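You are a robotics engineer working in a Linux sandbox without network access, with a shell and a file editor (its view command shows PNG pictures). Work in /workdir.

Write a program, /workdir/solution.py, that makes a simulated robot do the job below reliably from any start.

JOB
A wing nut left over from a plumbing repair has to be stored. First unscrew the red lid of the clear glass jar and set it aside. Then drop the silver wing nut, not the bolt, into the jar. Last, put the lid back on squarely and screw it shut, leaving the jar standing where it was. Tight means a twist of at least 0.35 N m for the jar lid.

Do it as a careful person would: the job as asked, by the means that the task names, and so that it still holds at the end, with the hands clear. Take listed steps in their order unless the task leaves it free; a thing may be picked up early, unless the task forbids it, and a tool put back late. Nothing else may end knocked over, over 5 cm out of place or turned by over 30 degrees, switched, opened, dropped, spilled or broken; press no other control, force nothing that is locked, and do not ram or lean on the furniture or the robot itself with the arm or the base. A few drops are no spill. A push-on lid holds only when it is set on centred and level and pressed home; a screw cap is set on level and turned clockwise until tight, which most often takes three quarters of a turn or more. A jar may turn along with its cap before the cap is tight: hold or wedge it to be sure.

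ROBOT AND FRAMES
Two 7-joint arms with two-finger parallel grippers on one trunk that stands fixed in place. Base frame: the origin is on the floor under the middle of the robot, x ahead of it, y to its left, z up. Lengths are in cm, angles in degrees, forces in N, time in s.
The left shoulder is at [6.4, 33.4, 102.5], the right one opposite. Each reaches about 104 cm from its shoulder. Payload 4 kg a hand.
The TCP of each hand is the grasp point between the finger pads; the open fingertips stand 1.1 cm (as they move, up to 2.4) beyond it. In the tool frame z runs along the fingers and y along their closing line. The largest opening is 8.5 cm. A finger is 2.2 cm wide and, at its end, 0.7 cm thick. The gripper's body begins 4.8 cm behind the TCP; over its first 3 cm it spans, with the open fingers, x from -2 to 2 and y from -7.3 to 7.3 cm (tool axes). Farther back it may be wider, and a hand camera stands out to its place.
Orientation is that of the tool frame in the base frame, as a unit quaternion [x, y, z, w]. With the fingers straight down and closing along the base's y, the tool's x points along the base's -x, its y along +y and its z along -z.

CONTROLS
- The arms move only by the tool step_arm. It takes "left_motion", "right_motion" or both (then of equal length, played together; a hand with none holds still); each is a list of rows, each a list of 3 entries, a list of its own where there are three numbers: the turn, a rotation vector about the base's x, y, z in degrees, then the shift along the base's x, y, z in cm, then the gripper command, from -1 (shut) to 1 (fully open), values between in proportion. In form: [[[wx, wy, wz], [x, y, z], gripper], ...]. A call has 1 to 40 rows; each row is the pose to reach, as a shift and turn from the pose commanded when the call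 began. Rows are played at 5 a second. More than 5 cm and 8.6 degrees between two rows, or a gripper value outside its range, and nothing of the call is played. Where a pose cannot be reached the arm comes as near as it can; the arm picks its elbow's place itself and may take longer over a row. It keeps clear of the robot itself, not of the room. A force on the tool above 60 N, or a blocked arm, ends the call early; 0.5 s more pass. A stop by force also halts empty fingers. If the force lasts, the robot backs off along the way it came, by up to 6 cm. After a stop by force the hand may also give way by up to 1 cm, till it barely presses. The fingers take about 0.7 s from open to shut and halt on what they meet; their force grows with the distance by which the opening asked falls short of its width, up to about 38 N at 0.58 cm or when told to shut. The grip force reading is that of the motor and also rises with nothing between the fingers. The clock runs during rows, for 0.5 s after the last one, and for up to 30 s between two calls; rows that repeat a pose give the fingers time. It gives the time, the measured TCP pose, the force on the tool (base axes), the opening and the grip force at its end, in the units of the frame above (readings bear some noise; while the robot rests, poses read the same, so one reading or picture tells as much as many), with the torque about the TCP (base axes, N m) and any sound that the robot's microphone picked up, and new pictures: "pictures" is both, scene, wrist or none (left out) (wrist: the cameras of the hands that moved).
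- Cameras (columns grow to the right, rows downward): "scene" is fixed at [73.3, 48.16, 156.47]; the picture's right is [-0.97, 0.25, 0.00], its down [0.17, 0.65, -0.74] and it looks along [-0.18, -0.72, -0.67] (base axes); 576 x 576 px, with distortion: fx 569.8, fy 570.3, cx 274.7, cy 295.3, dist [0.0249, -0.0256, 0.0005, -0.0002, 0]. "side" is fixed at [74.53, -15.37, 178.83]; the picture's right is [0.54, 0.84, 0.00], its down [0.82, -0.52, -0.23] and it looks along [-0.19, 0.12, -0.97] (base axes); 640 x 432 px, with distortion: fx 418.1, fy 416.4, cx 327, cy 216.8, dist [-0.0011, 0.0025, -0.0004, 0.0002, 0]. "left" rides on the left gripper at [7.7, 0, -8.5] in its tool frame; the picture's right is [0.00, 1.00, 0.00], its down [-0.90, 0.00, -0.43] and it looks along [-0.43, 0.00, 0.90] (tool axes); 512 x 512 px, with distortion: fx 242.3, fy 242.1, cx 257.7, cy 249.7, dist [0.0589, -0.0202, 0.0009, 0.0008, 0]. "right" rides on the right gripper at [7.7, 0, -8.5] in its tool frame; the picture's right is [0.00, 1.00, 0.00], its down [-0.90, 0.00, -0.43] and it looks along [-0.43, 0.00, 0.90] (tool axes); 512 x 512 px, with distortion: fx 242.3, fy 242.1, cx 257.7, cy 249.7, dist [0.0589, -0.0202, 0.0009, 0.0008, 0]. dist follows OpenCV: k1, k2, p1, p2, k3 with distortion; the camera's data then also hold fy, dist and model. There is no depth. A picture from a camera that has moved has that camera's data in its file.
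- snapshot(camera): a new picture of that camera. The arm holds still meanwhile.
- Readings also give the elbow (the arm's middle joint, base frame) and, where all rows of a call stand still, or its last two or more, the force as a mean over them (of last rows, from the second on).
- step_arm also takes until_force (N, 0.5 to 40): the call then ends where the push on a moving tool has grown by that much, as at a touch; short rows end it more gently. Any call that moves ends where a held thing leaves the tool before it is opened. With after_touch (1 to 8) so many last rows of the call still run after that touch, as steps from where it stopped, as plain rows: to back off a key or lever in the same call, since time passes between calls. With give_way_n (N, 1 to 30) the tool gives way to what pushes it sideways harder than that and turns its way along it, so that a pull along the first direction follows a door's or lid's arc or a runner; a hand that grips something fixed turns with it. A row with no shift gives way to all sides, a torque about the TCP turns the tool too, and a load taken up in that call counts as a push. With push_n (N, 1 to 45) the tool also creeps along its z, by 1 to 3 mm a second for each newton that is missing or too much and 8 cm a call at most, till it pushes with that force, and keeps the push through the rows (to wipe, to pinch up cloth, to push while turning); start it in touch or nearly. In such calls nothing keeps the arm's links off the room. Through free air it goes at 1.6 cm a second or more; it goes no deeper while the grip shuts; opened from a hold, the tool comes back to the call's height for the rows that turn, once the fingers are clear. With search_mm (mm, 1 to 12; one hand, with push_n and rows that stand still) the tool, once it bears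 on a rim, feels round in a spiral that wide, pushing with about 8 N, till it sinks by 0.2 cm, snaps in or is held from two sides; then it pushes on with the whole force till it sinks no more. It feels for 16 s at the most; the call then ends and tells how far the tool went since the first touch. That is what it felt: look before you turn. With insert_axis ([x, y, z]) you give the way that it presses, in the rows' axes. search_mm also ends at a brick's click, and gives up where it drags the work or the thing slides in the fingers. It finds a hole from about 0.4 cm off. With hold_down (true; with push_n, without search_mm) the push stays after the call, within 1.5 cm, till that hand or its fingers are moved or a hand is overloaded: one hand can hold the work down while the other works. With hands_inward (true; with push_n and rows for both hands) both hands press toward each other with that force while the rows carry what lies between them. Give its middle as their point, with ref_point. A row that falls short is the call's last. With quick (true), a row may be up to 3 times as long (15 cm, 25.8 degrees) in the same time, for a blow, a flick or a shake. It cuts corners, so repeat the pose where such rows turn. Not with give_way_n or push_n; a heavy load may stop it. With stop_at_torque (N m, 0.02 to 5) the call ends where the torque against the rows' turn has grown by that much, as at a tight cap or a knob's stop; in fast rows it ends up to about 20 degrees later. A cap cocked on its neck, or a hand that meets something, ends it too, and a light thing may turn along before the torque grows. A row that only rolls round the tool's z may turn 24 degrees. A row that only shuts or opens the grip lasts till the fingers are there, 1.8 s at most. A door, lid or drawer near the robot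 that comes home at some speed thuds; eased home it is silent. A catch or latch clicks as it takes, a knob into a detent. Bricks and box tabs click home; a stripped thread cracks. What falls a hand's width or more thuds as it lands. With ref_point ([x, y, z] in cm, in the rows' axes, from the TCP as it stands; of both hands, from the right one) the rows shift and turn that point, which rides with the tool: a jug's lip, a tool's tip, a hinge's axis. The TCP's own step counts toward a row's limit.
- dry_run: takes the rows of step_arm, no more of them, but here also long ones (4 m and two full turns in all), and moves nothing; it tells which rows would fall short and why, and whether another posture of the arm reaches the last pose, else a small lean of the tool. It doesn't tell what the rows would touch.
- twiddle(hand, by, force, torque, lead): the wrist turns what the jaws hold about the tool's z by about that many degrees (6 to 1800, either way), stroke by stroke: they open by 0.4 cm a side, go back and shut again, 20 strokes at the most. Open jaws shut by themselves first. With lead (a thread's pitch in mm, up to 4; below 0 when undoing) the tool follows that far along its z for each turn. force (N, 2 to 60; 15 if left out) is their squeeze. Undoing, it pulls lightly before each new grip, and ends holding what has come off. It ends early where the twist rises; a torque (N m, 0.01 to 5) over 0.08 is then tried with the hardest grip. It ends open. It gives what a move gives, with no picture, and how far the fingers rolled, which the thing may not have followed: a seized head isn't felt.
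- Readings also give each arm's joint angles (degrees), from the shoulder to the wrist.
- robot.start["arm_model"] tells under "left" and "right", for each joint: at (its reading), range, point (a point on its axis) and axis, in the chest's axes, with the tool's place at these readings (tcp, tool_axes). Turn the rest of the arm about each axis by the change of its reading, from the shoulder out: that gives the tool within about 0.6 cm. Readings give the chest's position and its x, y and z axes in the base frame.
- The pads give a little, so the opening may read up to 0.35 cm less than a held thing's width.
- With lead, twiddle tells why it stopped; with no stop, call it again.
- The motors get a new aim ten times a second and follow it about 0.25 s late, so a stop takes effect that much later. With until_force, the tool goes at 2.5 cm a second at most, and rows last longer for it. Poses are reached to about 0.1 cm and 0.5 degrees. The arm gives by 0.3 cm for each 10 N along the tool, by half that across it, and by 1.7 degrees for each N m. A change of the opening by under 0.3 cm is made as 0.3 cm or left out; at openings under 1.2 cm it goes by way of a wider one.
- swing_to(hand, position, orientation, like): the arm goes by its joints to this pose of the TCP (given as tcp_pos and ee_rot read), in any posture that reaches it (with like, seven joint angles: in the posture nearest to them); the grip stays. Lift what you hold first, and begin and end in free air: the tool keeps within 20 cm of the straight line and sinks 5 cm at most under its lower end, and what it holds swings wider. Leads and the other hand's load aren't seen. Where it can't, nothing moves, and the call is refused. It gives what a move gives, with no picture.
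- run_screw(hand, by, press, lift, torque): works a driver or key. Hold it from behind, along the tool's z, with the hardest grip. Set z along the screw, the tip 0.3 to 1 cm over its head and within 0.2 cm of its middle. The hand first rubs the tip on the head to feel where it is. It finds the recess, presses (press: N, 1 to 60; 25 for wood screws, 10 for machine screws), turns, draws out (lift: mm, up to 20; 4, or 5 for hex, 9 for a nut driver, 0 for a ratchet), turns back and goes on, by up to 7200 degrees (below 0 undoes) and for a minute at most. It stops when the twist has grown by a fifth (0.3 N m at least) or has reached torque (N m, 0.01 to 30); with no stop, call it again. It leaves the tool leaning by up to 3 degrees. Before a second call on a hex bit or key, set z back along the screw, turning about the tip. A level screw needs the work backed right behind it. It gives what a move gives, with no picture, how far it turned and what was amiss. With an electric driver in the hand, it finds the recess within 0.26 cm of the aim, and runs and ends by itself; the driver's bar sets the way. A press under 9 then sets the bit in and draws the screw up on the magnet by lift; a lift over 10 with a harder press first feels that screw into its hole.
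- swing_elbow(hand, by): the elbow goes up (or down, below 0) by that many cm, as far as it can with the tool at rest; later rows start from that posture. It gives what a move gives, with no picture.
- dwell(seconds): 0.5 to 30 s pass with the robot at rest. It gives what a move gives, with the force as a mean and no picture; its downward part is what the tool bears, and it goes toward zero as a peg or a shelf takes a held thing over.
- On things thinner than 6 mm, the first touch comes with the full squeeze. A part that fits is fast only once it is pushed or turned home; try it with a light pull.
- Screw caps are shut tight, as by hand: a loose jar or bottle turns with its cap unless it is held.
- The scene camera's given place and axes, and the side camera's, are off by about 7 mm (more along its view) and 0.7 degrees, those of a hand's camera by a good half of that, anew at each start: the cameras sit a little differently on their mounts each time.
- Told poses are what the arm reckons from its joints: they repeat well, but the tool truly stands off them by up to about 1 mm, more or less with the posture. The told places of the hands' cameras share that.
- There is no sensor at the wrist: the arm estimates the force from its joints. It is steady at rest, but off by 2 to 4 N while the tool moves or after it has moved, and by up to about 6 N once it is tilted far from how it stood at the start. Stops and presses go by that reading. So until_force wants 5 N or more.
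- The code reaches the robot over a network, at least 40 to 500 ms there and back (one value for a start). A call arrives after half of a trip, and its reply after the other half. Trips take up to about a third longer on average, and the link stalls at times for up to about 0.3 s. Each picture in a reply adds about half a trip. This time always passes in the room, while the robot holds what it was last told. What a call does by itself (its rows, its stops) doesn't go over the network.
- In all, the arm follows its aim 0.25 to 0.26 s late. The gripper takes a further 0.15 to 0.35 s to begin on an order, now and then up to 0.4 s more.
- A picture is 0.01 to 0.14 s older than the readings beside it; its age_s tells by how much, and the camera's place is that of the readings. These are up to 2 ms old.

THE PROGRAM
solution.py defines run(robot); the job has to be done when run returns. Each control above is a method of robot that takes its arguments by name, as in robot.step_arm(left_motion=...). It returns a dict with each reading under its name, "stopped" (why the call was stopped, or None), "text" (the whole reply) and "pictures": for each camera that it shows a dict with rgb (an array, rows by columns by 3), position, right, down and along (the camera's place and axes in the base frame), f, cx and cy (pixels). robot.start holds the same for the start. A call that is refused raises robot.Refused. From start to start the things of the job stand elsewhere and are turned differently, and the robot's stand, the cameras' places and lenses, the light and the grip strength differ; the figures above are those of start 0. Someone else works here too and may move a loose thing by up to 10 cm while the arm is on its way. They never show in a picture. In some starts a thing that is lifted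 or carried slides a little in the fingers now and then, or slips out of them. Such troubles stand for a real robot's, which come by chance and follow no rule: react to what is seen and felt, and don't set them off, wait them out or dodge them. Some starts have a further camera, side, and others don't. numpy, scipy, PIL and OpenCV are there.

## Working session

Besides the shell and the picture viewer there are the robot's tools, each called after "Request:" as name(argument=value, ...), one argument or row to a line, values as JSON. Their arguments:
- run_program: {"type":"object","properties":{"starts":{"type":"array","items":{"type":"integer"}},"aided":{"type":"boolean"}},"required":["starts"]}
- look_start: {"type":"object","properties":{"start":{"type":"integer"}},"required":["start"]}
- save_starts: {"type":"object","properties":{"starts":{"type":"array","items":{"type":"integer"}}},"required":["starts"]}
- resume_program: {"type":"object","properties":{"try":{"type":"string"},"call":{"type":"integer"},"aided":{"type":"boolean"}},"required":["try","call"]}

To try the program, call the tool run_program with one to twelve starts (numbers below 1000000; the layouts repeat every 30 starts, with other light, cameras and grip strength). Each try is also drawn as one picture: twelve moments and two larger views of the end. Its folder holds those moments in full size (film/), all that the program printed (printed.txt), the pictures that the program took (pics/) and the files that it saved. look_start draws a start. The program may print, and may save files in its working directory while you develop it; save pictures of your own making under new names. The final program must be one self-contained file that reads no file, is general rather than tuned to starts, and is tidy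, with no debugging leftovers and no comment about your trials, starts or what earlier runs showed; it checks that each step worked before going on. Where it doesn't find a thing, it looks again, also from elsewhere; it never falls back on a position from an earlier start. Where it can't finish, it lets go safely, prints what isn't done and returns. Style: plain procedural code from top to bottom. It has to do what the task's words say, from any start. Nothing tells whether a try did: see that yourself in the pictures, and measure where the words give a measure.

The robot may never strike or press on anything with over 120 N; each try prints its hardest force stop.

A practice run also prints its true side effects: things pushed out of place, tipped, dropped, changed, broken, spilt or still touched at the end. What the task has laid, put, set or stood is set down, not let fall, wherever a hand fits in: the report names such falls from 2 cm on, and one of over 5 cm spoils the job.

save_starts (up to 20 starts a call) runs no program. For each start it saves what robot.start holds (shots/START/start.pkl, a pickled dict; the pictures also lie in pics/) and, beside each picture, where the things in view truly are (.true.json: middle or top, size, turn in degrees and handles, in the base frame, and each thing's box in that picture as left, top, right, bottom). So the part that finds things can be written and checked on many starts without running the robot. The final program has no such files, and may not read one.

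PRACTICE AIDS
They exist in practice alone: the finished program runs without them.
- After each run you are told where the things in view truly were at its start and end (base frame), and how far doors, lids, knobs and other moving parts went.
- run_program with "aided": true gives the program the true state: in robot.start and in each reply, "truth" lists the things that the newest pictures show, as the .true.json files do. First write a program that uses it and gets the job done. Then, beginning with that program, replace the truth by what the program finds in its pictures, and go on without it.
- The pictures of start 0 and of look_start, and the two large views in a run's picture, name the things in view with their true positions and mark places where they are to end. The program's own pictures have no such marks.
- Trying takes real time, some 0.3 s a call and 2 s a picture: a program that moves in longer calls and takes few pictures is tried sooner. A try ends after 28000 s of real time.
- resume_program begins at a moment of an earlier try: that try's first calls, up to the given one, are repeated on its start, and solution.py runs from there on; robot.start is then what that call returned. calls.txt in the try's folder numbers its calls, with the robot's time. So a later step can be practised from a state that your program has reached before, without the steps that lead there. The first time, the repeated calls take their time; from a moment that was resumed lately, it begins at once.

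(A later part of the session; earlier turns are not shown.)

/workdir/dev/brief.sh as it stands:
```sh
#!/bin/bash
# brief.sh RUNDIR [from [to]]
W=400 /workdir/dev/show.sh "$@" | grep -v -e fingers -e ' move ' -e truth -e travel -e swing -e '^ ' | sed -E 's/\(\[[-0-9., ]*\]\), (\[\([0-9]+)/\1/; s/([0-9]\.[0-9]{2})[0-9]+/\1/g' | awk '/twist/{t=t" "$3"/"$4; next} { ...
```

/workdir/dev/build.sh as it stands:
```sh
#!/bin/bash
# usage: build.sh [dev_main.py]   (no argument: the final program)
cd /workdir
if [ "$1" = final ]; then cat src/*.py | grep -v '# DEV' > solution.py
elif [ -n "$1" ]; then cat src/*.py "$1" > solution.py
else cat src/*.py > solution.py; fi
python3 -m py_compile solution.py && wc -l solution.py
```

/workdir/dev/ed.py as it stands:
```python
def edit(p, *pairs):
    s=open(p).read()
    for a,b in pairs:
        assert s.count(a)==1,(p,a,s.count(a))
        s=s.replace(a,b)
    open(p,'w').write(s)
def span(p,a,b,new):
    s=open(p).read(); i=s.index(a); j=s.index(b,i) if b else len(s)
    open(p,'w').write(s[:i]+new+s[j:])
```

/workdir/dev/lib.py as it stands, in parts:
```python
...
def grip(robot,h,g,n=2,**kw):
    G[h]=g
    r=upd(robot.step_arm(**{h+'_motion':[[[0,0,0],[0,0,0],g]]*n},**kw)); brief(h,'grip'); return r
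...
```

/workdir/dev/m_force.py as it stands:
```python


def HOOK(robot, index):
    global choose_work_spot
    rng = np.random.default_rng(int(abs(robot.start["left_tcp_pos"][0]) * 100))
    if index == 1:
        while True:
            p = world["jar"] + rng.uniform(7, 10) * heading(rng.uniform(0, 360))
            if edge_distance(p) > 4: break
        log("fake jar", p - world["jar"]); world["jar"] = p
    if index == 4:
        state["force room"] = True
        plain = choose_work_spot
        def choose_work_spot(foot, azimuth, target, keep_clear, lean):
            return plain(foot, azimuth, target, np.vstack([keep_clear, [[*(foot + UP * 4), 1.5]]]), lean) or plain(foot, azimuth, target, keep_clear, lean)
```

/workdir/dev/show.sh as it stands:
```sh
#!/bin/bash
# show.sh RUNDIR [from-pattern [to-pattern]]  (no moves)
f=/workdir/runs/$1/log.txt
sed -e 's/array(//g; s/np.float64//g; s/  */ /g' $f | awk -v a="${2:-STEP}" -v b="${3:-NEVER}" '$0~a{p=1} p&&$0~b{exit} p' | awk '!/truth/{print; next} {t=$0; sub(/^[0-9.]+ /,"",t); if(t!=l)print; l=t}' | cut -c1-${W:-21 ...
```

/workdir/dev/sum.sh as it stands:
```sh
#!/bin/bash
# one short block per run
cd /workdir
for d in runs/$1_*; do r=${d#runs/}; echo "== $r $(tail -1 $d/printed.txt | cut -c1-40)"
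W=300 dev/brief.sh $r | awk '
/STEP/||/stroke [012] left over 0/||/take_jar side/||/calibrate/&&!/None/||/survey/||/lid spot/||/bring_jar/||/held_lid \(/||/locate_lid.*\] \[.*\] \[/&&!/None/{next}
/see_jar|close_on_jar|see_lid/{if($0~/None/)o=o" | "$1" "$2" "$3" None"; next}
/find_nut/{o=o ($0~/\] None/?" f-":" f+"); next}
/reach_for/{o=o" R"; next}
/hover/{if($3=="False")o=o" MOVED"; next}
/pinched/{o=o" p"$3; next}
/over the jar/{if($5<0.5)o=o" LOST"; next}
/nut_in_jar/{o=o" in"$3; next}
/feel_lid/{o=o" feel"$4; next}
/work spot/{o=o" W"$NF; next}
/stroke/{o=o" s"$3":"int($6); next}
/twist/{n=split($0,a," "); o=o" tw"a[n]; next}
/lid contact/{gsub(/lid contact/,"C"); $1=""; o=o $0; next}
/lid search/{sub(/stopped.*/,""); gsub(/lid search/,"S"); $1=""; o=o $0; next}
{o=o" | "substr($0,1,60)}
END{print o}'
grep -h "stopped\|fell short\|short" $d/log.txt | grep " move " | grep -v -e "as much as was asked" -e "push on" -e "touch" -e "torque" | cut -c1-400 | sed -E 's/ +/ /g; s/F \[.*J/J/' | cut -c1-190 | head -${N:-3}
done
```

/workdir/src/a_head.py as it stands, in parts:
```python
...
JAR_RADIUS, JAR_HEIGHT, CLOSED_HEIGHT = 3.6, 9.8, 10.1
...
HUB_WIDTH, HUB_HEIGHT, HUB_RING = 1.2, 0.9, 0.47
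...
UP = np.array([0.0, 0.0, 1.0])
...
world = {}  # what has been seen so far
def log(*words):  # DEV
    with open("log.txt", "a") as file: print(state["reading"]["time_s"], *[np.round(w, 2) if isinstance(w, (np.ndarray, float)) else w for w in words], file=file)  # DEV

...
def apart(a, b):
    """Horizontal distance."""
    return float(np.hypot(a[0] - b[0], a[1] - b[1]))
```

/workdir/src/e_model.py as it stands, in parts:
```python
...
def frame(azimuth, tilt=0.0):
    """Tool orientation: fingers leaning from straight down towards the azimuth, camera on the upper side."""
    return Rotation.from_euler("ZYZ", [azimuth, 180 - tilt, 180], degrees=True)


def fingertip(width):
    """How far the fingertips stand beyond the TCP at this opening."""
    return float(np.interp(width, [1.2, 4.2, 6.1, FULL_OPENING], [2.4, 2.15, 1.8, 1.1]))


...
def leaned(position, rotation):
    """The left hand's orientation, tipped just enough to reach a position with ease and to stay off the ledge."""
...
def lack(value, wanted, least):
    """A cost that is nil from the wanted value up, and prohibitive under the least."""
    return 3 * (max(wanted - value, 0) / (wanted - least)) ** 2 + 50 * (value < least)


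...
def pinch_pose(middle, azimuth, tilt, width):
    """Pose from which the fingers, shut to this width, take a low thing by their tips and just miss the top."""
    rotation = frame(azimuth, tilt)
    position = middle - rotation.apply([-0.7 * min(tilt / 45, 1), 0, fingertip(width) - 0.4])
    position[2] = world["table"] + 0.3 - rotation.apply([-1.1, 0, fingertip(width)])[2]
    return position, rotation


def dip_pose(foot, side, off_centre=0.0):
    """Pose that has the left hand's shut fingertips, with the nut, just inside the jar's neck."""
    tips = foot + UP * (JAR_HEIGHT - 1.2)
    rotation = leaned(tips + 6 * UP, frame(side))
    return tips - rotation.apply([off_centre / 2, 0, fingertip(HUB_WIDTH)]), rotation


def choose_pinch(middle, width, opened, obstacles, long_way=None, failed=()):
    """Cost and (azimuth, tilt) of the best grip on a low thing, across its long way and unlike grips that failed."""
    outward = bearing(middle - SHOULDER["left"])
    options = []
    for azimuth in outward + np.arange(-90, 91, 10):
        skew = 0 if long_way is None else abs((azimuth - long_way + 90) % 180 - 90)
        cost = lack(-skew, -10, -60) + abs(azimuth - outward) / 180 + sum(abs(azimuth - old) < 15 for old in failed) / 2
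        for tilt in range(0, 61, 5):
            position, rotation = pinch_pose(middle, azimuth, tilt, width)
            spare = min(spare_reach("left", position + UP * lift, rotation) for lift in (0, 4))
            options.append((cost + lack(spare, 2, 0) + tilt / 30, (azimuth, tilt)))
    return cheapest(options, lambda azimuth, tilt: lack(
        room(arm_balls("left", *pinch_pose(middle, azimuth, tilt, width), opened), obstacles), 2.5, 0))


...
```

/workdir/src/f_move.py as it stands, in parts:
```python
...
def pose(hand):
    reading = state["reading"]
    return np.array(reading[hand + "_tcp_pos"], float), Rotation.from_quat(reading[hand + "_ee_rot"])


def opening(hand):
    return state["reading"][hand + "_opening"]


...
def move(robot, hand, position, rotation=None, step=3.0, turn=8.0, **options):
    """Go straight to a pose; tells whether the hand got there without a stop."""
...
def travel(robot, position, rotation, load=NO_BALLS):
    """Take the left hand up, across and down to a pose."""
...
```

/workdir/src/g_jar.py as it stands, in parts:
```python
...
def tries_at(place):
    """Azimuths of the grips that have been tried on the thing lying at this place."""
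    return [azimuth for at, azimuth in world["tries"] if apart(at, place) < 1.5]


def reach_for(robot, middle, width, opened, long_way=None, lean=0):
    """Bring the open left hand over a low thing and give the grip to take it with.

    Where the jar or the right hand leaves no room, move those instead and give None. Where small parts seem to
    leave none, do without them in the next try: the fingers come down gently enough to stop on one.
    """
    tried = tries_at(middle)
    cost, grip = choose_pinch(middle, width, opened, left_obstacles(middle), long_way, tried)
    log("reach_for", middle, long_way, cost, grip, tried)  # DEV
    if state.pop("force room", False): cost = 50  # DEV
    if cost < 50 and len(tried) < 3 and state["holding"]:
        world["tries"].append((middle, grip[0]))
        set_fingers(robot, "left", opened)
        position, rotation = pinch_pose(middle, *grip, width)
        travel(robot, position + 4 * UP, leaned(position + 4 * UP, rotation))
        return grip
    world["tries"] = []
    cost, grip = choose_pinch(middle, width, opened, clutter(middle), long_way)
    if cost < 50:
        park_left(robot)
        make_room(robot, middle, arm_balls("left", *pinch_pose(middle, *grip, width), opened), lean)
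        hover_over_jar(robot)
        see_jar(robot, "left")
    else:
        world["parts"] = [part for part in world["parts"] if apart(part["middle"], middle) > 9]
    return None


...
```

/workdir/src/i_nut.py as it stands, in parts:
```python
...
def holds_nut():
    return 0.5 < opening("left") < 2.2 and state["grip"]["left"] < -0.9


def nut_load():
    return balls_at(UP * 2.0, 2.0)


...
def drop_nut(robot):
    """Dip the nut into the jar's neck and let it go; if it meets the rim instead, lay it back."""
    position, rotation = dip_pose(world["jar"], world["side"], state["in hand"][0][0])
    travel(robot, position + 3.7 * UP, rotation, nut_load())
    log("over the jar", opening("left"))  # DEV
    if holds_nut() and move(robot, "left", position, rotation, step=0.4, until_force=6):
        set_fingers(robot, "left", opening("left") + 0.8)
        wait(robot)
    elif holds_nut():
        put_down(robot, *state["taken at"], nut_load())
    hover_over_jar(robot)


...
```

```bash
cd /workdir; python3 - <<'E'
exec(open('dev/ed.py').read())
edit('src/e_model.py',
('''    tips = foot + UP * (JAR_HEIGHT - 1.2)
    rotation = leaned(tips + 6 * UP, frame(side))
    return tips - rotation.apply([off_centre / 2, 0, fingertip(HUB_WIDTH)]), rotation
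''','''    mouth = foot + UP * JAR_HEIGHT
    rotation = leaned(mouth + 5 * UP, frame(side))
    return mouth - rotation.apply([off_centre / 2, 0, fingertip(HUB_WIDTH) - 1.0]), rotation
'''))
edit('src/i_nut.py',
('''    travel(robot, position + 3.7 * UP, rotation, nut_load())
    log("over the jar", opening("left"))  # DEV
    if holds_nut() and move(robot, "left", position, rotation, step=0.4, until_force=6):
''','''    if travel(robot, position + 3.5 * UP, rotation, nut_load()) and holds_nut():
        move(robot, "left", position, rotation, step=0.4, until_force=6)
    log("over the jar", opening("left"), pose("left")[0] - position)  # DEV
    if holds_nut() and np.linalg.norm(pose("left")[0] - position) < 0.8:
'''))
E
dev/build.sh dev/m_force.py
```

```text
1512 solution.py
```

Request:
run_program(
  starts=[47,41],
  aided=true,
)

```text
start 47: the program ran to its end; ended at 413 s after 251 calls; force stops 0; side effects: none; picture: runs/025_start47/film.png
truly, at the start (base frame, cm): glass jar middle [63.9, -24.4, 84.9], turned -84.0 degrees; wing nut middle [71.3, -5.4, 81.0], turned 48.0 degrees; parts jar top [63.9, -24.4, 80.4], turned -84.0 degrees; jar lid middle [63.9, -24.4, 89.4], turned -84.0 degrees
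truly, at the end (base frame, cm): glass jar middle [64.2, -24.5, 84.9], turned -86.0 degrees; wing nut middle [63.7, -24.8, 81.4], turned -19.0 degrees; parts jar top [64.2, -24.5, 80.4], turned -86.0 degrees; jar lid middle [64.2, -24.5, 89.4], turned 16.0 degrees; hand brush middle [78.7, -35.0, 83.9], turned -5.0 degrees; bolt middle [80.0, 5.1, 80.9], turned -90.0 degrees
truly, parts that move: right low cupboard door turns from 0 (shut) to 108 (open) degrees: 0 at the start, 0 to 0 on the way, 0 at the end; left low cupboard door turns from 0 (shut) to 108 (open) degrees: 0 at the start, 0 to 0 on the way, 0 at the end
Done: the nut is in the jar, and the jar is shut and in its place.

start 41: the program ran to its end; ended at 438 s after 250 calls; force stops 0; side effects: none; picture: runs/025_start41/film.png
truly, at the start (base frame, cm): glass jar middle [92.2, -20.1, 84.9], turned -97.0 degrees; wing nut middle [72.6, 5.2, 81.0], turned 38.0 degrees; parts jar top [92.2, -20.1, 80.4], turned -97.0 degrees
truly, at the end (base frame, cm): glass jar middle [92.4, -20.0, 84.9], turned -99.0 degrees; wing nut middle [92.1, -18.4, 81.0], turned 9.0 degrees; parts jar top [92.4, -20.0, 80.4], turned -99.0 degrees; jar lid middle [92.4, -20.0, 89.4], turned 20.0 degrees; hand brush middle [78.7, -30.0, 83.9], turned -5.0 degrees; bolt middle [80.0, 1.8, 80.9], turned -90.0 degrees
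truly, parts that move: left low cupboard door turns from 0 (shut) to 108 (open) degrees: 0 at the start, 0 to 0 on the way, 0 at the end
Done: the nut is in the jar, and the jar is shut and in its place.
```

```bash
cd /workdir; dev/sum.sh 025; grep -h "no view\|over the jar" runs/025*/log.txt
```

```text
== 025_start41 Done: the nut is in the jar, and the jar
 | 12.8 fake jar [-3.41 7.38 0. ] | 31.5 see_jar right None | 45.9 seek_jar [ 92.47 -20.16 80.41] W5.07 feel90.1 f+ R W7.55 f+ R p1.4 in0.22 R C 60 [0.02 0.03 0.83] S [-0.12 -0.01 -0.03] feel90.41 s2:12 tw0.56/-0.54 s3:87 tw0.82/-0.74 feel90.11
== 025_start47 Done: the nut is in the jar, and the jar
 | 12.5 fake jar [ 3.7 -9.28 0. ] | 29.8 see_jar right None | 35.4 no view [ 67.29 -34.54 79.9 ] 58.18 | 39.4 seek_jar [ 63.52 -24.9 79.9 ] W6.47 feel90.13 f+ R W6.16 f+ R p1.4 in0.34 R C 60 [-0.05 0. -0.06] feel90.44 s2:21 tw0.6/-1.0 s3:87 tw0.78/-1.12 feel90.15
259.5 over the jar 1.4 [ 0.05 -0.08 -0.07]
35.4 no view [ 67.29 -34.54  79.9 ] 58.18
242.2 over the jar 1.4 [0.07 0.02 0.01]
```

```bash
cd /workdir; dev/build.sh
```

```text
1497 solution.py
```

Request:
run_program(
  starts=[60,61,62,63,64,65,66,67,68,69,70,71],
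)

```text
start 60: the program ran to its end; ended at 342 s after 203 calls; force stops 0; side effects: none; picture: runs/026_start60/film.png
truly, at the start (base frame, cm): glass jar middle [85.2, -13.6, 84.9], turned 163.0 degrees; wing nut middle [69.1, -12.9, 81.0], turned 167.0 degrees; parts jar top [85.2, -13.6, 80.4], turned 163.0 degrees; bolt middle [71.8, 9.0, 80.9], turned -90.0 degrees
truly, at the end (base frame, cm): glass jar middle [85.2, -13.2, 84.9], turned 165.0 degrees; wing nut middle [84.4, -14.6, 81.0], turned 150.0 degrees; parts jar top [85.2, -13.2, 80.4], turned 165.0 degrees; jar lid middle [85.2, -13.2, 89.4], turned -6.0 degrees; hand brush middle [78.7, -35.0, 83.9], turned -5.0 degrees; bolt middle [71.8, 9.0, 80.9], turned -90.0 degrees
truly, parts that move: left low cupboard door turns from 0 (shut) to 108 (open) degrees: 0 at the start, 0 to 0 on the way, 0 at the end; right low cupboard door turns from 0 (shut) to 108 (open) degrees: 0 at the start, 0 to 0 on the way, 0 at the end
Done: the nut is in the jar, and the jar is shut and in its place.

start 61: the program ran to its end; ended at 381 s after 203 calls; force stops 0; side effects: none; picture: runs/026_start61/film.png
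truly, at the start (base frame, cm): glass jar middle [86.1, -18.0, 84.9], turned 78.0 degrees; wing nut middle [78.4, 5.5, 81.0], turned -133.0 degrees; parts jar top [86.1, -18.0, 80.4], turned 78.0 degrees
truly, at the end (base frame, cm): glass jar middle [86.3, -18.2, 84.9], turned 71.0 degrees; wing nut middle [84.9, -17.3, 80.9], turned -122.0 degrees; parts jar top [86.3, -18.2, 80.4], turned 71.0 degrees; jar lid middle [86.3, -18.2, 89.4], turned 180.0 degrees; hand brush middle [78.7, -35.0, 83.9], turned -5.0 degrees; bolt middle [72.4, 9.0, 80.9], turned -90.0 degrees
truly, parts that move: left low cupboard door turns from 0 (shut) to 108 (open) degrees: 0 at the start, 0 to 0 on the way, 0 at the end; tube light switch rocker turns from -7 (shut) to 7 (open) degrees: 7 at the start, 7 to 7 on the way, 7 at the end
Done: the nut is in the jar, and the jar is shut and in its place.

start 62: the program ran to its end; ended at 307 s after 199 calls; force stops 0; side effects: none; picture: runs/026_start62/film.png
truly, at the start (base frame, cm): glass jar middle [67.5, -6.2, 84.9], turned 1.0 degrees; wing nut middle [63.9, 16.5, 81.0], turned -101.0 degrees; parts jar top [67.5, -6.2, 80.4], turned 1.0 degrees; jar lid middle [67.5, -6.2, 89.4], turned 1.0 degrees
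truly, at the end (base frame, cm): glass jar middle [67.6, -6.1, 84.9], turned 0.0 degrees; wing nut middle [66.7, -6.0, 81.5], turned -145.0 degrees; parts jar top [67.6, -6.1, 80.4], turned 0.0 degrees; jar lid middle [67.6, -6.1, 89.4], turned 104.0 degrees; bolt middle [80.0, 0.6, 80.9], turned -90.0 degrees; hand brush middle [78.7, -30.0, 83.9], turned -5.0 degrees
truly, parts that move: left low cupboard door turns from 0 (shut) to 108 (open) degrees: 0 at the start, 0 to 0 on the way, 0 at the end
Done: the nut is in the jar, and the jar is shut and in its place.

start 63: the program ran to its end; ended at 386 s after 200 calls; force stops 0; side effects: none; picture: runs/026_start63/film.png
truly, at the start (base frame, cm): glass jar middle [79.0, -3.9, 84.9], turned -143.0 degrees; wing nut middle [56.1, 6.0, 81.0], turned 41.0 degrees; parts jar top [79.0, -3.9, 80.4], turned -143.0 degrees; hand brush middle [68.7, -20.0, 83.9], turned -5.0 degrees; jar lid middle [79.0, -3.9, 89.4], turned -143.0 degrees; bolt middle [59.7, 24.0, 80.9], turned -90.0 degrees
truly, at the end (base frame, cm): glass jar middle [79.0, -3.8, 84.9], turned -150.0 degrees; wing nut middle [79.2, -3.8, 81.4], turned 14.0 degrees; parts jar top [79.0, -3.8, 80.4], turned -150.0 degrees; jar lid middle [79.0, -3.8, 89.4], turned -31.0 degrees; hand brush middle [68.7, -20.0, 83.9], turned -5.0 degrees; bolt middle [59.7, 24.0, 80.9], turned -90.0 degrees
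truly, parts that move: right low cupboard door turns from 0 (shut) to 108 (open) degrees: 0 at the start, 0 to 0 on the way, 0 at the end; left low cupboard door turns from 0 (shut) to 108 (open) degrees: 0 at the start, 0 to 0 on the way, 0 at the end
Done: the nut is in the jar, and the jar is shut and in its place.

start 64: the program ran to its end; ended at 389 s after 201 calls; force stops 0; side effects: none; picture: runs/026_start64/film.png
truly, at the start (base frame, cm): glass jar middle [61.2, -17.4, 84.9], turned 57.0 degrees; wing nut middle [63.0, -9.7, 81.0], turned -157.0 degrees; parts jar top [61.2, -17.4, 80.4], turned 57.0 degrees; jar lid middle [61.2, -17.4, 89.4], turned 57.0 degrees; bolt middle [75.0, 17.4, 80.9], turned -90.0 degrees
truly, at the end (base frame, cm): glass jar middle [61.4, -17.3, 84.9], turned 59.0 degrees; wing nut middle [60.6, -15.9, 81.0], turned -152.0 degrees; parts jar top [61.4, -17.3, 80.4], turned 59.0 degrees; jar lid middle [61.4, -17.3, 89.4], turned 164.0 degrees; hand brush middle [73.7, -30.0, 83.9], turned -5.0 degrees; bolt middle [75.0, 17.4, 80.9], turned -90.0 degrees
truly, parts that move: right low cupboard door turns from 0 (shut) to 108 (open) degrees: 0 at the start, 0 to 0 on the way, 0 at the end; left low cupboard door turns from 0 (shut) to 108 (open) degrees: 0 at the start, 0 to 0 on the way, 0 at the end
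Done: the nut is in the jar, and the jar is shut and in its place.

start 65: the program ran to its end; ended at 326 s after 204 calls; force stops 0; side effects: none; picture: runs/026_start65/film.png
truly, at the start (base frame, cm): glass jar middle [85.5, -13.9, 84.9], turned -118.0 degrees; wing nut middle [67.4, 6.9, 81.0], turned -115.0 degrees; parts jar top [85.5, -13.9, 80.4], turned -118.0 degrees
truly, at the end (base frame, cm): glass jar middle [85.6, -13.8, 84.9], turned -120.0 degrees; wing nut middle [87.0, -14.8, 80.9], turned -132.0 degrees; parts jar top [85.6, -13.8, 80.4], turned -120.0 degrees; jar lid middle [85.6, -13.8, 89.4], turned 8.0 degrees; hand brush middle [78.7, -35.0, 83.9], turned -5.0 degrees; bolt middle [83.1, 9.0, 80.9], turned -90.0 degrees
truly, parts that move: left low cupboard door turns from 0 (shut) to 108 (open) degrees: 0 at the start, 0 to 0 on the way, 0 at the end
Done: the nut is in the jar, and the jar is shut and in its place.

start 66: the program ran to its end; ended at 359 s after 243 calls; force stops 0; side effects: none; picture: runs/026_start66/film.png
truly, at the start (base frame, cm): glass jar middle [68.7, 6.1, 84.9], turned 170.0 degrees; wing nut middle [83.0, 20.9, 81.0], turned -116.0 degrees; parts jar top [68.7, 6.1, 80.4], turned 170.0 degrees
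truly, at the end (base frame, cm): glass jar middle [68.6, 6.0, 84.9], turned 168.0 degrees; wing nut middle [68.1, 5.4, 81.4], turned -159.0 degrees; parts jar top [68.6, 6.0, 80.4], turned 168.0 degrees; jar lid middle [68.6, 6.0, 89.4], turned -78.0 degrees; bolt middle [87.9, 19.0, 80.9], turned -90.0 degrees; hand brush middle [73.7, -25.0, 83.9], turned -5.0 degrees
truly, parts that move: left low cupboard door turns from 0 (shut) to 108 (open) degrees: 0 at the start, 0 to 0 on the way, 0 at the end
Done: the nut is in the jar, and the jar is shut and in its place.

start 67: the program ran to its end; ended at 318 s after 201 calls; force stops 0; side effects: none; picture: runs/026_start67/film.png
truly, at the start (base frame, cm): glass jar middle [72.8, 2.4, 84.9], turned 139.0 degrees; wing nut middle [77.7, 12.4, 81.0], turned -156.0 degrees; parts jar top [72.8, 2.4, 80.4], turned 139.0 degrees; jar lid middle [72.8, 2.4, 89.4], turned 139.0 degrees
truly, at the end (base frame, cm): glass jar middle [72.8, 2.2, 84.9], turned 135.0 degrees; wing nut middle [71.6, 3.4, 80.9], turned -131.0 degrees; parts jar top [72.8, 2.2, 80.4], turned 135.0 degrees; jar lid middle [72.8, 2.2, 89.4], turned -115.0 degrees; bolt middle [85.7, 9.0, 80.9], turned -90.0 degrees; hand brush middle [78.7, -35.0, 83.9], turned -5.0 degrees
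truly, parts that move: left low cupboard door turns from 0 (shut) to 108 (open) degrees: 0 at the start, 0 to 0 on the way, 0 at the end
Done: the nut is in the jar, and the jar is shut and in its place.

start 68: the program ran to its end; ended at 346 s after 202 calls; force stops 0; side effects: none; picture: runs/026_start68/film.png
truly, at the start (base frame, cm): glass jar middle [71.9, -15.7, 84.9], turned -130.0 degrees; wing nut middle [74.6, -6.0, 81.0], turned 49.0 degrees; parts jar top [71.9, -15.7, 80.4], turned -130.0 degrees
truly, at the end (base frame, cm): glass jar middle [72.0, -15.4, 84.9], turned -123.0 degrees; wing nut middle [73.1, -16.2, 81.0], turned 61.0 degrees; parts jar top [72.0, -15.4, 80.4], turned -123.0 degrees; jar lid middle [72.0, -15.4, 89.4], turned -37.0 degrees; hand brush middle [83.7, -35.0, 83.9], turned -5.0 degrees; bolt middle [80.1, 9.0, 80.9], turned -90.0 degrees
truly, parts that move: right low cupboard door turns from 0 (shut) to 108 (open) degrees: 0 at the start, 0 to 0 on the way, 0 at the end; left low cupboard door turns from 0 (shut) to 108 (open) degrees: 0 at the start, 0 to 0 on the way, 0 at the end
Done: the nut is in the jar, and the jar is shut and in its place.

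start 69: the program ran to its end; ended at 337 s after 199 calls; force stops 0; side effects: none; picture: runs/026_start69/film.png
truly, at the start (base frame, cm): glass jar middle [78.8, -12.6, 84.9], turned 2.0 degrees; wing nut middle [86.5, 0.4, 81.0], turned 162.0 degrees; parts jar top [78.8, -12.6, 80.4], turned 2.0 degrees
truly, at the end (base frame, cm): glass jar middle [78.9, -12.7, 84.9], turned -1.0 degrees; wing nut middle [77.7, -12.9, 81.4], turned 178.0 degrees; parts jar top [78.9, -12.7, 80.4], turned -1.0 degrees; jar lid middle [78.9, -12.7, 89.4], turned 112.0 degrees; hand brush middle [73.7, -30.0, 83.9], turned -5.0 degrees; bolt middle [81.8, 14.0, 80.9], turned -90.0 degrees
truly, parts that move: left low cupboard door turns from 0 (shut) to 108 (open) degrees: 0 at the start, 0 to 0 on the way, 0 at the end
Done: the nut is in the jar, and the jar is shut and in its place.

start 70: the program ran to its end; ended at 321 s after 201 calls; force stops 0; side effects: none; picture: runs/026_start70/film.png
truly, at the start (base frame, cm): glass jar middle [69.6, -13.9, 84.9], turned 51.0 degrees; wing nut middle [87.0, 0.5, 81.0], turned -14.0 degrees; parts jar top [69.6, -13.9, 80.4], turned 51.0 degrees; jar lid middle [69.6, -13.9, 89.4], turned 51.0 degrees
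truly, at the end (base frame, cm): glass jar middle [69.8, -14.2, 84.9], turned 49.0 degrees; wing nut middle [69.9, -12.9, 80.9], turned -35.0 degrees; parts jar top [69.8, -14.2, 80.4], turned 49.0 degrees; jar lid middle [69.8, -14.2, 89.4], turned 149.0 degrees; hand brush middle [78.7, -35.0, 83.9], turned -5.0 degrees; bolt middle [80.0, 13.8, 80.9], turned -90.0 degrees
truly, parts that move: left low cupboard door turns from 0 (shut) to 108 (open) degrees: 0 at the start, 0 to 0 on the way, 0 at the end
Done: the nut is in the jar, and the jar is shut and in its place.

start 71: the program ran to its end; ended at 366 s after 228 calls; force stops 0; side effects: none; picture: runs/026_start71/film.png
truly, at the start (base frame, cm): glass jar middle [92.2, -20.1, 84.9], turned -97.0 degrees; wing nut middle [72.6, 5.2, 81.0], turned 38.0 degrees; parts jar top [92.2, -20.1, 80.4], turned -97.0 degrees
truly, at the end (base frame, cm): glass jar middle [92.1, -19.9, 84.9], turned -105.0 degrees; wing nut middle [92.6, -19.0, 80.9], turned -34.0 degrees; parts jar top [92.1, -19.9, 80.4], turned -105.0 degrees; jar lid middle [92.1, -19.9, 89.4], turned -13.0 degrees; hand brush middle [78.7, -30.0, 83.9], turned -5.0 degrees; bolt middle [80.0, 1.8, 80.9], turned -90.0 degrees
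truly, parts that move: left low cupboard door turns from 0 (shut) to 108 (open) degrees: 0 at the start, 0 to 0 on the way, 0 at the end; right low cupboard door turns from 0 (shut) to 108 (open) degrees: 0 at the start, 0 to 0 on the way, 0 at the end
Done: the nut is in the jar, and the jar is shut and in its place.
```

```bash
cd /workdir; dev/sum.sh 026; grep -h "no view" runs/026*/log.txt
```

```text
== 026_start60 Done: the nut is in the jar, and the jar
 W6.61 feel90.15 f+ R p1.25 in0.34 R C 60 [0.02 0.01 0.16] feel90.44 s2:20 tw0.71/-0.39 s3:86 tw1.24/-0.74 feel90.12
== 026_start61 Done: the nut is in the jar, and the jar
 W4.81 feel90.05 f+ R p1.4 in0.19 R C 60 [0.05 0. 0.91] S [-0.32 -0.06 0.05] None feel90.36 s2:9 tw0.55/-0.36 s3:88 tw0.89/-0.5 feel90.05
== 026_start62 Done: the nut is in the jar, and the jar
 W2.4 feel90.2 f+ R p1.27 in0.26 R C 60 [-0.07 -0.07 -0.07] feel90.5 s2:11 tw0.71/-0.59 s3:88 tw0.75/-0.79 feel90.18
== 026_start63 Done: the nut is in the jar, and the jar
 W2.7 feel90.14 f+ R p1.25 in0.4 R C 45 [ 0.01 -0.04 0.81] S [-0.04 0.16 0.08] feel90.44 s2:9 tw0.68/-0.51 s3:88 tw1.19/-1.12 feel90.13
== 026_start64 Done: the nut is in the jar, and the jar
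 W5.3 feel90.07 f+ R p1.4 in0.26 R C 60 [-0.02 0. 0. ] feel90.38 s2:12 tw0.36/-0.26 s3:87 tw1.12/-0.95 feel90.08
== 026_start65 Done: the nut is in the jar, and the jar
 W8.54 feel90.15 f+ R p1.41 in0.18 R C 60 [-0.11 0.02 -0.36] feel90.48 s2:13 tw0.49/-0.92 s3:87 tw1.33/-1.84 feel90.18
== 026_start66 Done: the nut is in the jar, and the jar
 W0.95 feel90.19 f+ R p0.28 f+ R p0.0 f+ R p0.0 f+ R W0.0 f+ R p1.24 in0.33 R C 60 [-0.07 -0.04 -0.09] feel90.48 s2:9 tw0.6/-0.68 s3:88 tw1.02/-1.51 feel90.19
185.6 move left [83.17 21.35 86.02] miss [0.06 0. 0.08] J [ 8 62 4 41 -9 58 16] stopped in row 4 (left hand): the held thing left the tool; the commanded pose is now the measured one ['stopp
== 026_start67 Done: the nut is in the jar, and the jar
 W2.53 feel90.15 f+ R p1.4 in0.24 R C 60 [ 0. 0.02 -0.16] feel90.44 s2:13 tw0.5/-0.86 s3:88 tw0.98/-1.25 feel90.12
== 026_start68 Done: the nut is in the jar, and the jar
 W14.9 feel90.16 f+ R p1.27 in0.42 R C 60 [-0.04 -0.05 -0.04] feel90.47 s2:14 tw0.57/-0.33 s3:87 tw1.17/-1.07 feel90.16
== 026_start69 Done: the nut is in the jar, and the jar
 W1.78 feel90.13 f+ R p1.29 in0.31 R C 60 [-0.07 -0.08 0.01] feel90.43 s2:15 tw0.68/-0.79 s3:88 tw0.46/-0.63 feel90.12
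== 026_start70 Done: the nut is in the jar, and the jar
 W2.82 feel90.11 f+ R p1.25 in0.19 R C 60 [ 0.02 -0.02 0.83] S [-0.1 -0.06 -0.02] feel90.39 s2:12 tw0.6/-0.61 s3:88 tw1.22/-1.38 feel90.07
== 026_start71 Done: the nut is in the jar, and the jar
 W4.34 feel90.06 f+ R p1.28 LOST in0.02 f+ f+ R p0.93 in0.28 R C 60 [-0.05 -0.01 -0.1 ] feel90.35 s2:9 tw0.62/0.04 s3:88 tw0.78/-0.05 feel90.08
174.1 move left [72.53 5.2 97.66] miss [-0.05 -0.05 0.12] J [ 32 54 23 36 -12 79 -47] stopped in row 4 (left hand): the held thing left the tool; the commanded pose is now the measured one [
```

```bash
cd /workdir; W=170 dev/show.sh 026_start66 175 262 | grep -v -e travel | cut -c1-170 | sed -E 's/Tz.*op/op/; s/J \[[^]]*\]//' | head -70
```

```text
113.8 lid spot 0.52 ([70.44165175, 18.72186416, 80.09249838]), 40)
114.9 move left [68.68 5.99 98.49] miss [-0.04 0.01 -0.02] F [0.8, -1.6, 1.1] op 6.08  
116.5 move left [70.44 18.72 98.49] miss [-0.03 0.02 0.02] F [0.6, -1.6, 2.1] op 6.08  
118.2 move left [70.44 18.72 84.59] miss [ 0.02 -0.03 0.02] F [-0.4, 0.8, 0.8] op 6.08  
121.2 move left [70.44 18.72 81.29] miss [ 0.04 -0.06 0.7 ] F [0.7, -0.5, 2.3] opped in row 12 (left hand): the force 
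122.6 fingers left 8.68 8.48 0.1
123.6 move left [70.44 18.72 87.09] miss [0.04 0.03 0.04] F [-0.3, -0.7, 1.1] op 8.48  
124.8 see_lid [70.34 18.8 81.59] ([-0.05, -0.03, -0. , 0. , -0. , -0.35]), [(56, 72)])
124.8 STEP drop the nut into the jar
126.0 fingers left 8.5 8.48 0.1
127.2 move left [70.5 18.74 95.09] miss [0. 0.04 0.03] F [0.9, -0.5, 2.4] op 8.48  
131.0 move left [68.1 11.17 95.09] miss [ 0. -0.04 -0.03] F [1.0, -0.4, 1.9] op 8.48  
133.7 move left [79.35 21.32 95.06] miss [ 0.02 0.01 -0.01] F [0.9, -1.4, 1.9] op 8.48  
134.9 move left [79.35 21.32 91.09] miss [-0.08 -0.01 -0.09] F [0.5, 0.2, 2.3] op 8.48  
134.9 find_nut [82.69 20.77 81.45] ([82.94165175, 20.82186416, 80.99249838]), (66.0)) (1.14, 0.38) () [([83., 20.]), 0.97), ([88., 19.]), 0.17)]
134.9 reach_for [82.94 20.82 80.99] 66.0 3.63 ((20.667955994991136), 20) []
136.9 fingers left 4.5 4.48 0.0
138.4 move left [82.58 20.68 91.05] miss [ 0.03 -0.03 -0.01] F [1.3, -0.5, 2.7] op 4.48  
139.4 move left [82.58 20.68 87.02] miss [-0.05 0.04 0.07] F [0.0, -1.7, 2.4] op 4.48  
139.4 hover True
140.3 move left [82.58 20.68 85.52] miss [ 0.08 -0.07 0.06] F [0.4, -0.3, 2.5] op 4.48  
142.3 move left [82.58 20.68 83.02] miss [-0.1 0.03 -0.12] F [1.3, -0.6, 3.1] op 4.48  
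144.3 fingers left 0 1.2 39.0
145.5 move left [82.58 20.68 86.02] miss [ 0.04 0.05 -0.3 ] F [0.6, -0.8, 2.1] op 0.28  
145.5 pinched 0.28
147.3 fingers left 8.5 8.53 0.0
148.7 move left [82.64 20.73 95.09] miss [-0.03 -0.02 -0.09] F [0.5, -0.7, 3.1] op 8.53  
152.3 move left [68.1 11.17 95.09] miss [0.06 0.04 0.07] F [1.3, -0.3, 1.4] op 8.53  
155.0 move left [79.6 21.37 95.16] miss [-0.09 -0.09 -0.03] F [1.2, -0.2, 2.2] op 8.53  
156.0 move left [79.6 21.37 91.09] miss [-0. 0.07 -0.04] F [0.5, -0.8, 1.8] op 8.53  
156.0 find_nut [82.94 20.82 80.99] ([83.54165175, 21.12186416, 80.99249838]), (21.0)) (1.23, 0.44) () [([84., 21.]), 0.98), ([88., 19.]), 0.15)]
156.0 reach_for [83.54 21.12 80.99] 21.0 1.56 ((-9.043539639996133), 20) [(20.667955994991136)]
157.8 fingers left 4.5 4.52 0.1
158.9 move left [83.15 21.18 91.09] miss [ 0.04 0.03 -0.03] F [0.1, -0.9, 2.6] op 4.52  
159.9 move left [83.15 21.18 87.02] miss [-0. -0.02 0.02] F [0.6, 0.2, 3.4] op 4.52  
159.9 hover True
160.9 move left [83.15 21.18 85.52] miss [0.01 0.02 0.05] F [0.6, -0.6, 1.2] op 4.52  
162.9 move left [83.15 21.18 83.02] miss [ 0.02 -0.01 -0.04] F [1.3, -0.9, 2.3] op 4.52  
164.7 fingers left 0 0.28 33.3
165.9 move left [83.15 21.18 86.02] miss [-0.1 -0.03 -0.26] F [1.0, -0.5, 1.9] op 0.0  
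165.9 pinched 0.0
167.9 fingers left 8.5 8.53 0.1
169.3 move left [83.06 21.15 95.09] miss [-0.06 0.05 -0.01] F [-0.1, -0.2, 1.5] op 8.53  
171.9 move left [68.1 11.17 95.09] miss [-0.03 -0.03 0.03] F [-0.2, -0.1, 1.9] op 8.53  
174.6 move left [80.2 21.65 95.12] miss [ 0.06 -0. -0.02] F [0.8, -1.4, 2.5] op 8.53  
175.8 move left [80.2 21.65 91.09] miss [-0.01 0.03 -0.01] F [0.2, -2.0, 2.1] op 8.53  
175.8 find_nut [83.54 21.12 80.99] ([83.54165175, 21.22186416, 80.99249838]), (174.0)) (1.12, 0.44) () [([84., 21.]), 1.08), ([88., 19.]), 0.15)]
175.8 reach_for [83.54 21.22 80.99] 174.0 1.47 ((-18.971086714852596), 20) [(20.667955994991136), (-9.043539639996133)]
177.6 fingers left 4.5 4.52 0.0
178.5 move left [83.17 21.35 91.1 ] miss [ 0.02 -0.06 -0.04] F [0.2, -1.6, 2.7] op 4.52  
179.5 move left [83.17 21.35 87.02] miss [-0. 0.02 -0.02] F [0.2, -1.0, 1.6] op 4.52  
179.5 hover True
180.6 move left [83.17 21.35 85.52] miss [0.02 0.05 0.1 ] F [-0.2, -0.7, 2.0] op 4.52  
182.6 move left [83.17 21.35 83.02] miss [-0.07 -0.01 -0.09] F [1.0, -1.4, 2.8] op 4.52  
184.2 fingers left 0 1.24 38.7
185.6 move left [83.17 21.35 86.02] miss [0.06 0. 0.08] F [0.7, -0.2, 2.1] opped in row 4 (left hand): the held thing left
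185.6 pinched 0.0
187.6 fingers left 8.5 8.53 0.0
188.8 move left [83.23 21.35 95.09] miss [-0.07 -0.02 -0. ] F [0.3, -0.1, 2.3] op 8.53  
191.3 move left [68.1 11.17 95.09] miss [ 0.08 -0. 0.01] F [-0.5, 0.6, 1.5] op 8.53  
194.1 move left [80.2 21.75 95.1 ] miss [-0.01 0.04 -0.03] F [0.6, -1.1, 2.1] op 8.53  
195.1 move left [80.2 21.75 91.09] miss [-0.02 -0.05 0.01] F [0.0, -1.1, 2.6] op 8.53  
195.1 find_nut [83.54 21.22 80.99] ([83.84165175, 21.17186416, 80.99249838]), (162.0)) (1.2, 0.41) () [([84., 21.]), 1.1), ([88., 19.]), 0.14)]
195.1 reach_for [83.84 21.17 80.99] 162.0 2.15 ((-18.97299232026583), 20) [(20.667955994991136), (-9.043539639996133), (-18.971086714852596)]
196.9 move left [ 80.18 21.7 106.09] miss [ 0.01 0.1 -0.07] F [0.2, -0.9, 1.7] op 8.53  
199.9 move left [ 48. 30. 106.09] miss [-0.04 -0.01 0.1 ] F [-0.5, -2.4, 1.8] op 8.53  
199.9 work spot ([68.66666592, 5.96660663, 80.09249838]), 15) 0.0
203.0 move left [ 68.67 5.97 106.19] miss [ 0.06 -0.1 -0.12] F [0.2, -0.8, 1.4] op 8.53  
204.3 move left [68.67 5.97 95.69] miss [-0.01 0.01 0.14] F [0.8, -0.2, 1.9] op 8.53  
205.6 see_jar left [68.78 6.01 80.09] ([ 0.11, 0.04, -0. , -0. , -0. , -0.01]), [(72, 72)])
```

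```bash
cd /workdir; python3 - <<'E'
exec(open('dev/ed.py').read())
edit('src/e_model.py',
('''    position = middle - rotation.apply([-0.7 * min(tilt / 45, 1), 0, fingertip(width) - 0.4])
    position[2] = world["table"] + 0.3 - ''','''    position = middle - rotation.apply([-0.7 * min(tilt / 25, 1), 0, fingertip(width) - 0.4])
    position[2] = world["table"] + 0.15 - '''),
('''def choose_pinch(middle, width, opened, obstacles, long_way=None, failed=()):''',
'''def skew(azimuth, long_way):
    """Angle from a thing's long way (None for a round thing) to the hand's azimuth, between -90 and 90."""
    return (azimuth - (long_way or 0) + 90) % 180 - 90


def choose_pinch(middle, width, opened, obstacles, long_way=None, failed=()):'''),
('''        skew = 0 if long_way is None else abs((azimuth - long_way + 90) % 180 - 90)
        cost = lack(-skew, -10, -60) + abs(azimuth - outward) / 180 + sum(abs(azimuth - old) < 15 for old in failed) / 2
''','''        cost = abs(azimuth - outward) / 180 + sum(abs(skew(azimuth, long_way) - old) < 15 for old in failed) / 2
        if long_way is not None:
            cost += lack(-abs(skew(azimuth, long_way)), -10, -60)
'''))
edit('src/g_jar.py',
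('''    """Azimuths of the grips that have been tried on the thing lying at this place."""
    return [azimuth for at, azimuth in world["tries"] if apart(at, place) < 1.5]''',
'''    """Skews of the grips that have been tried on the thing lying at this place."""
    return [angle for at, angle in world["tries"] if apart(at, place) < 1.5]'''),
('''append((middle, grip[0]))''','''append((middle, skew(grip[0], long_way)))'''))
E
dev/build.sh
```

```text
1503 solution.py
```

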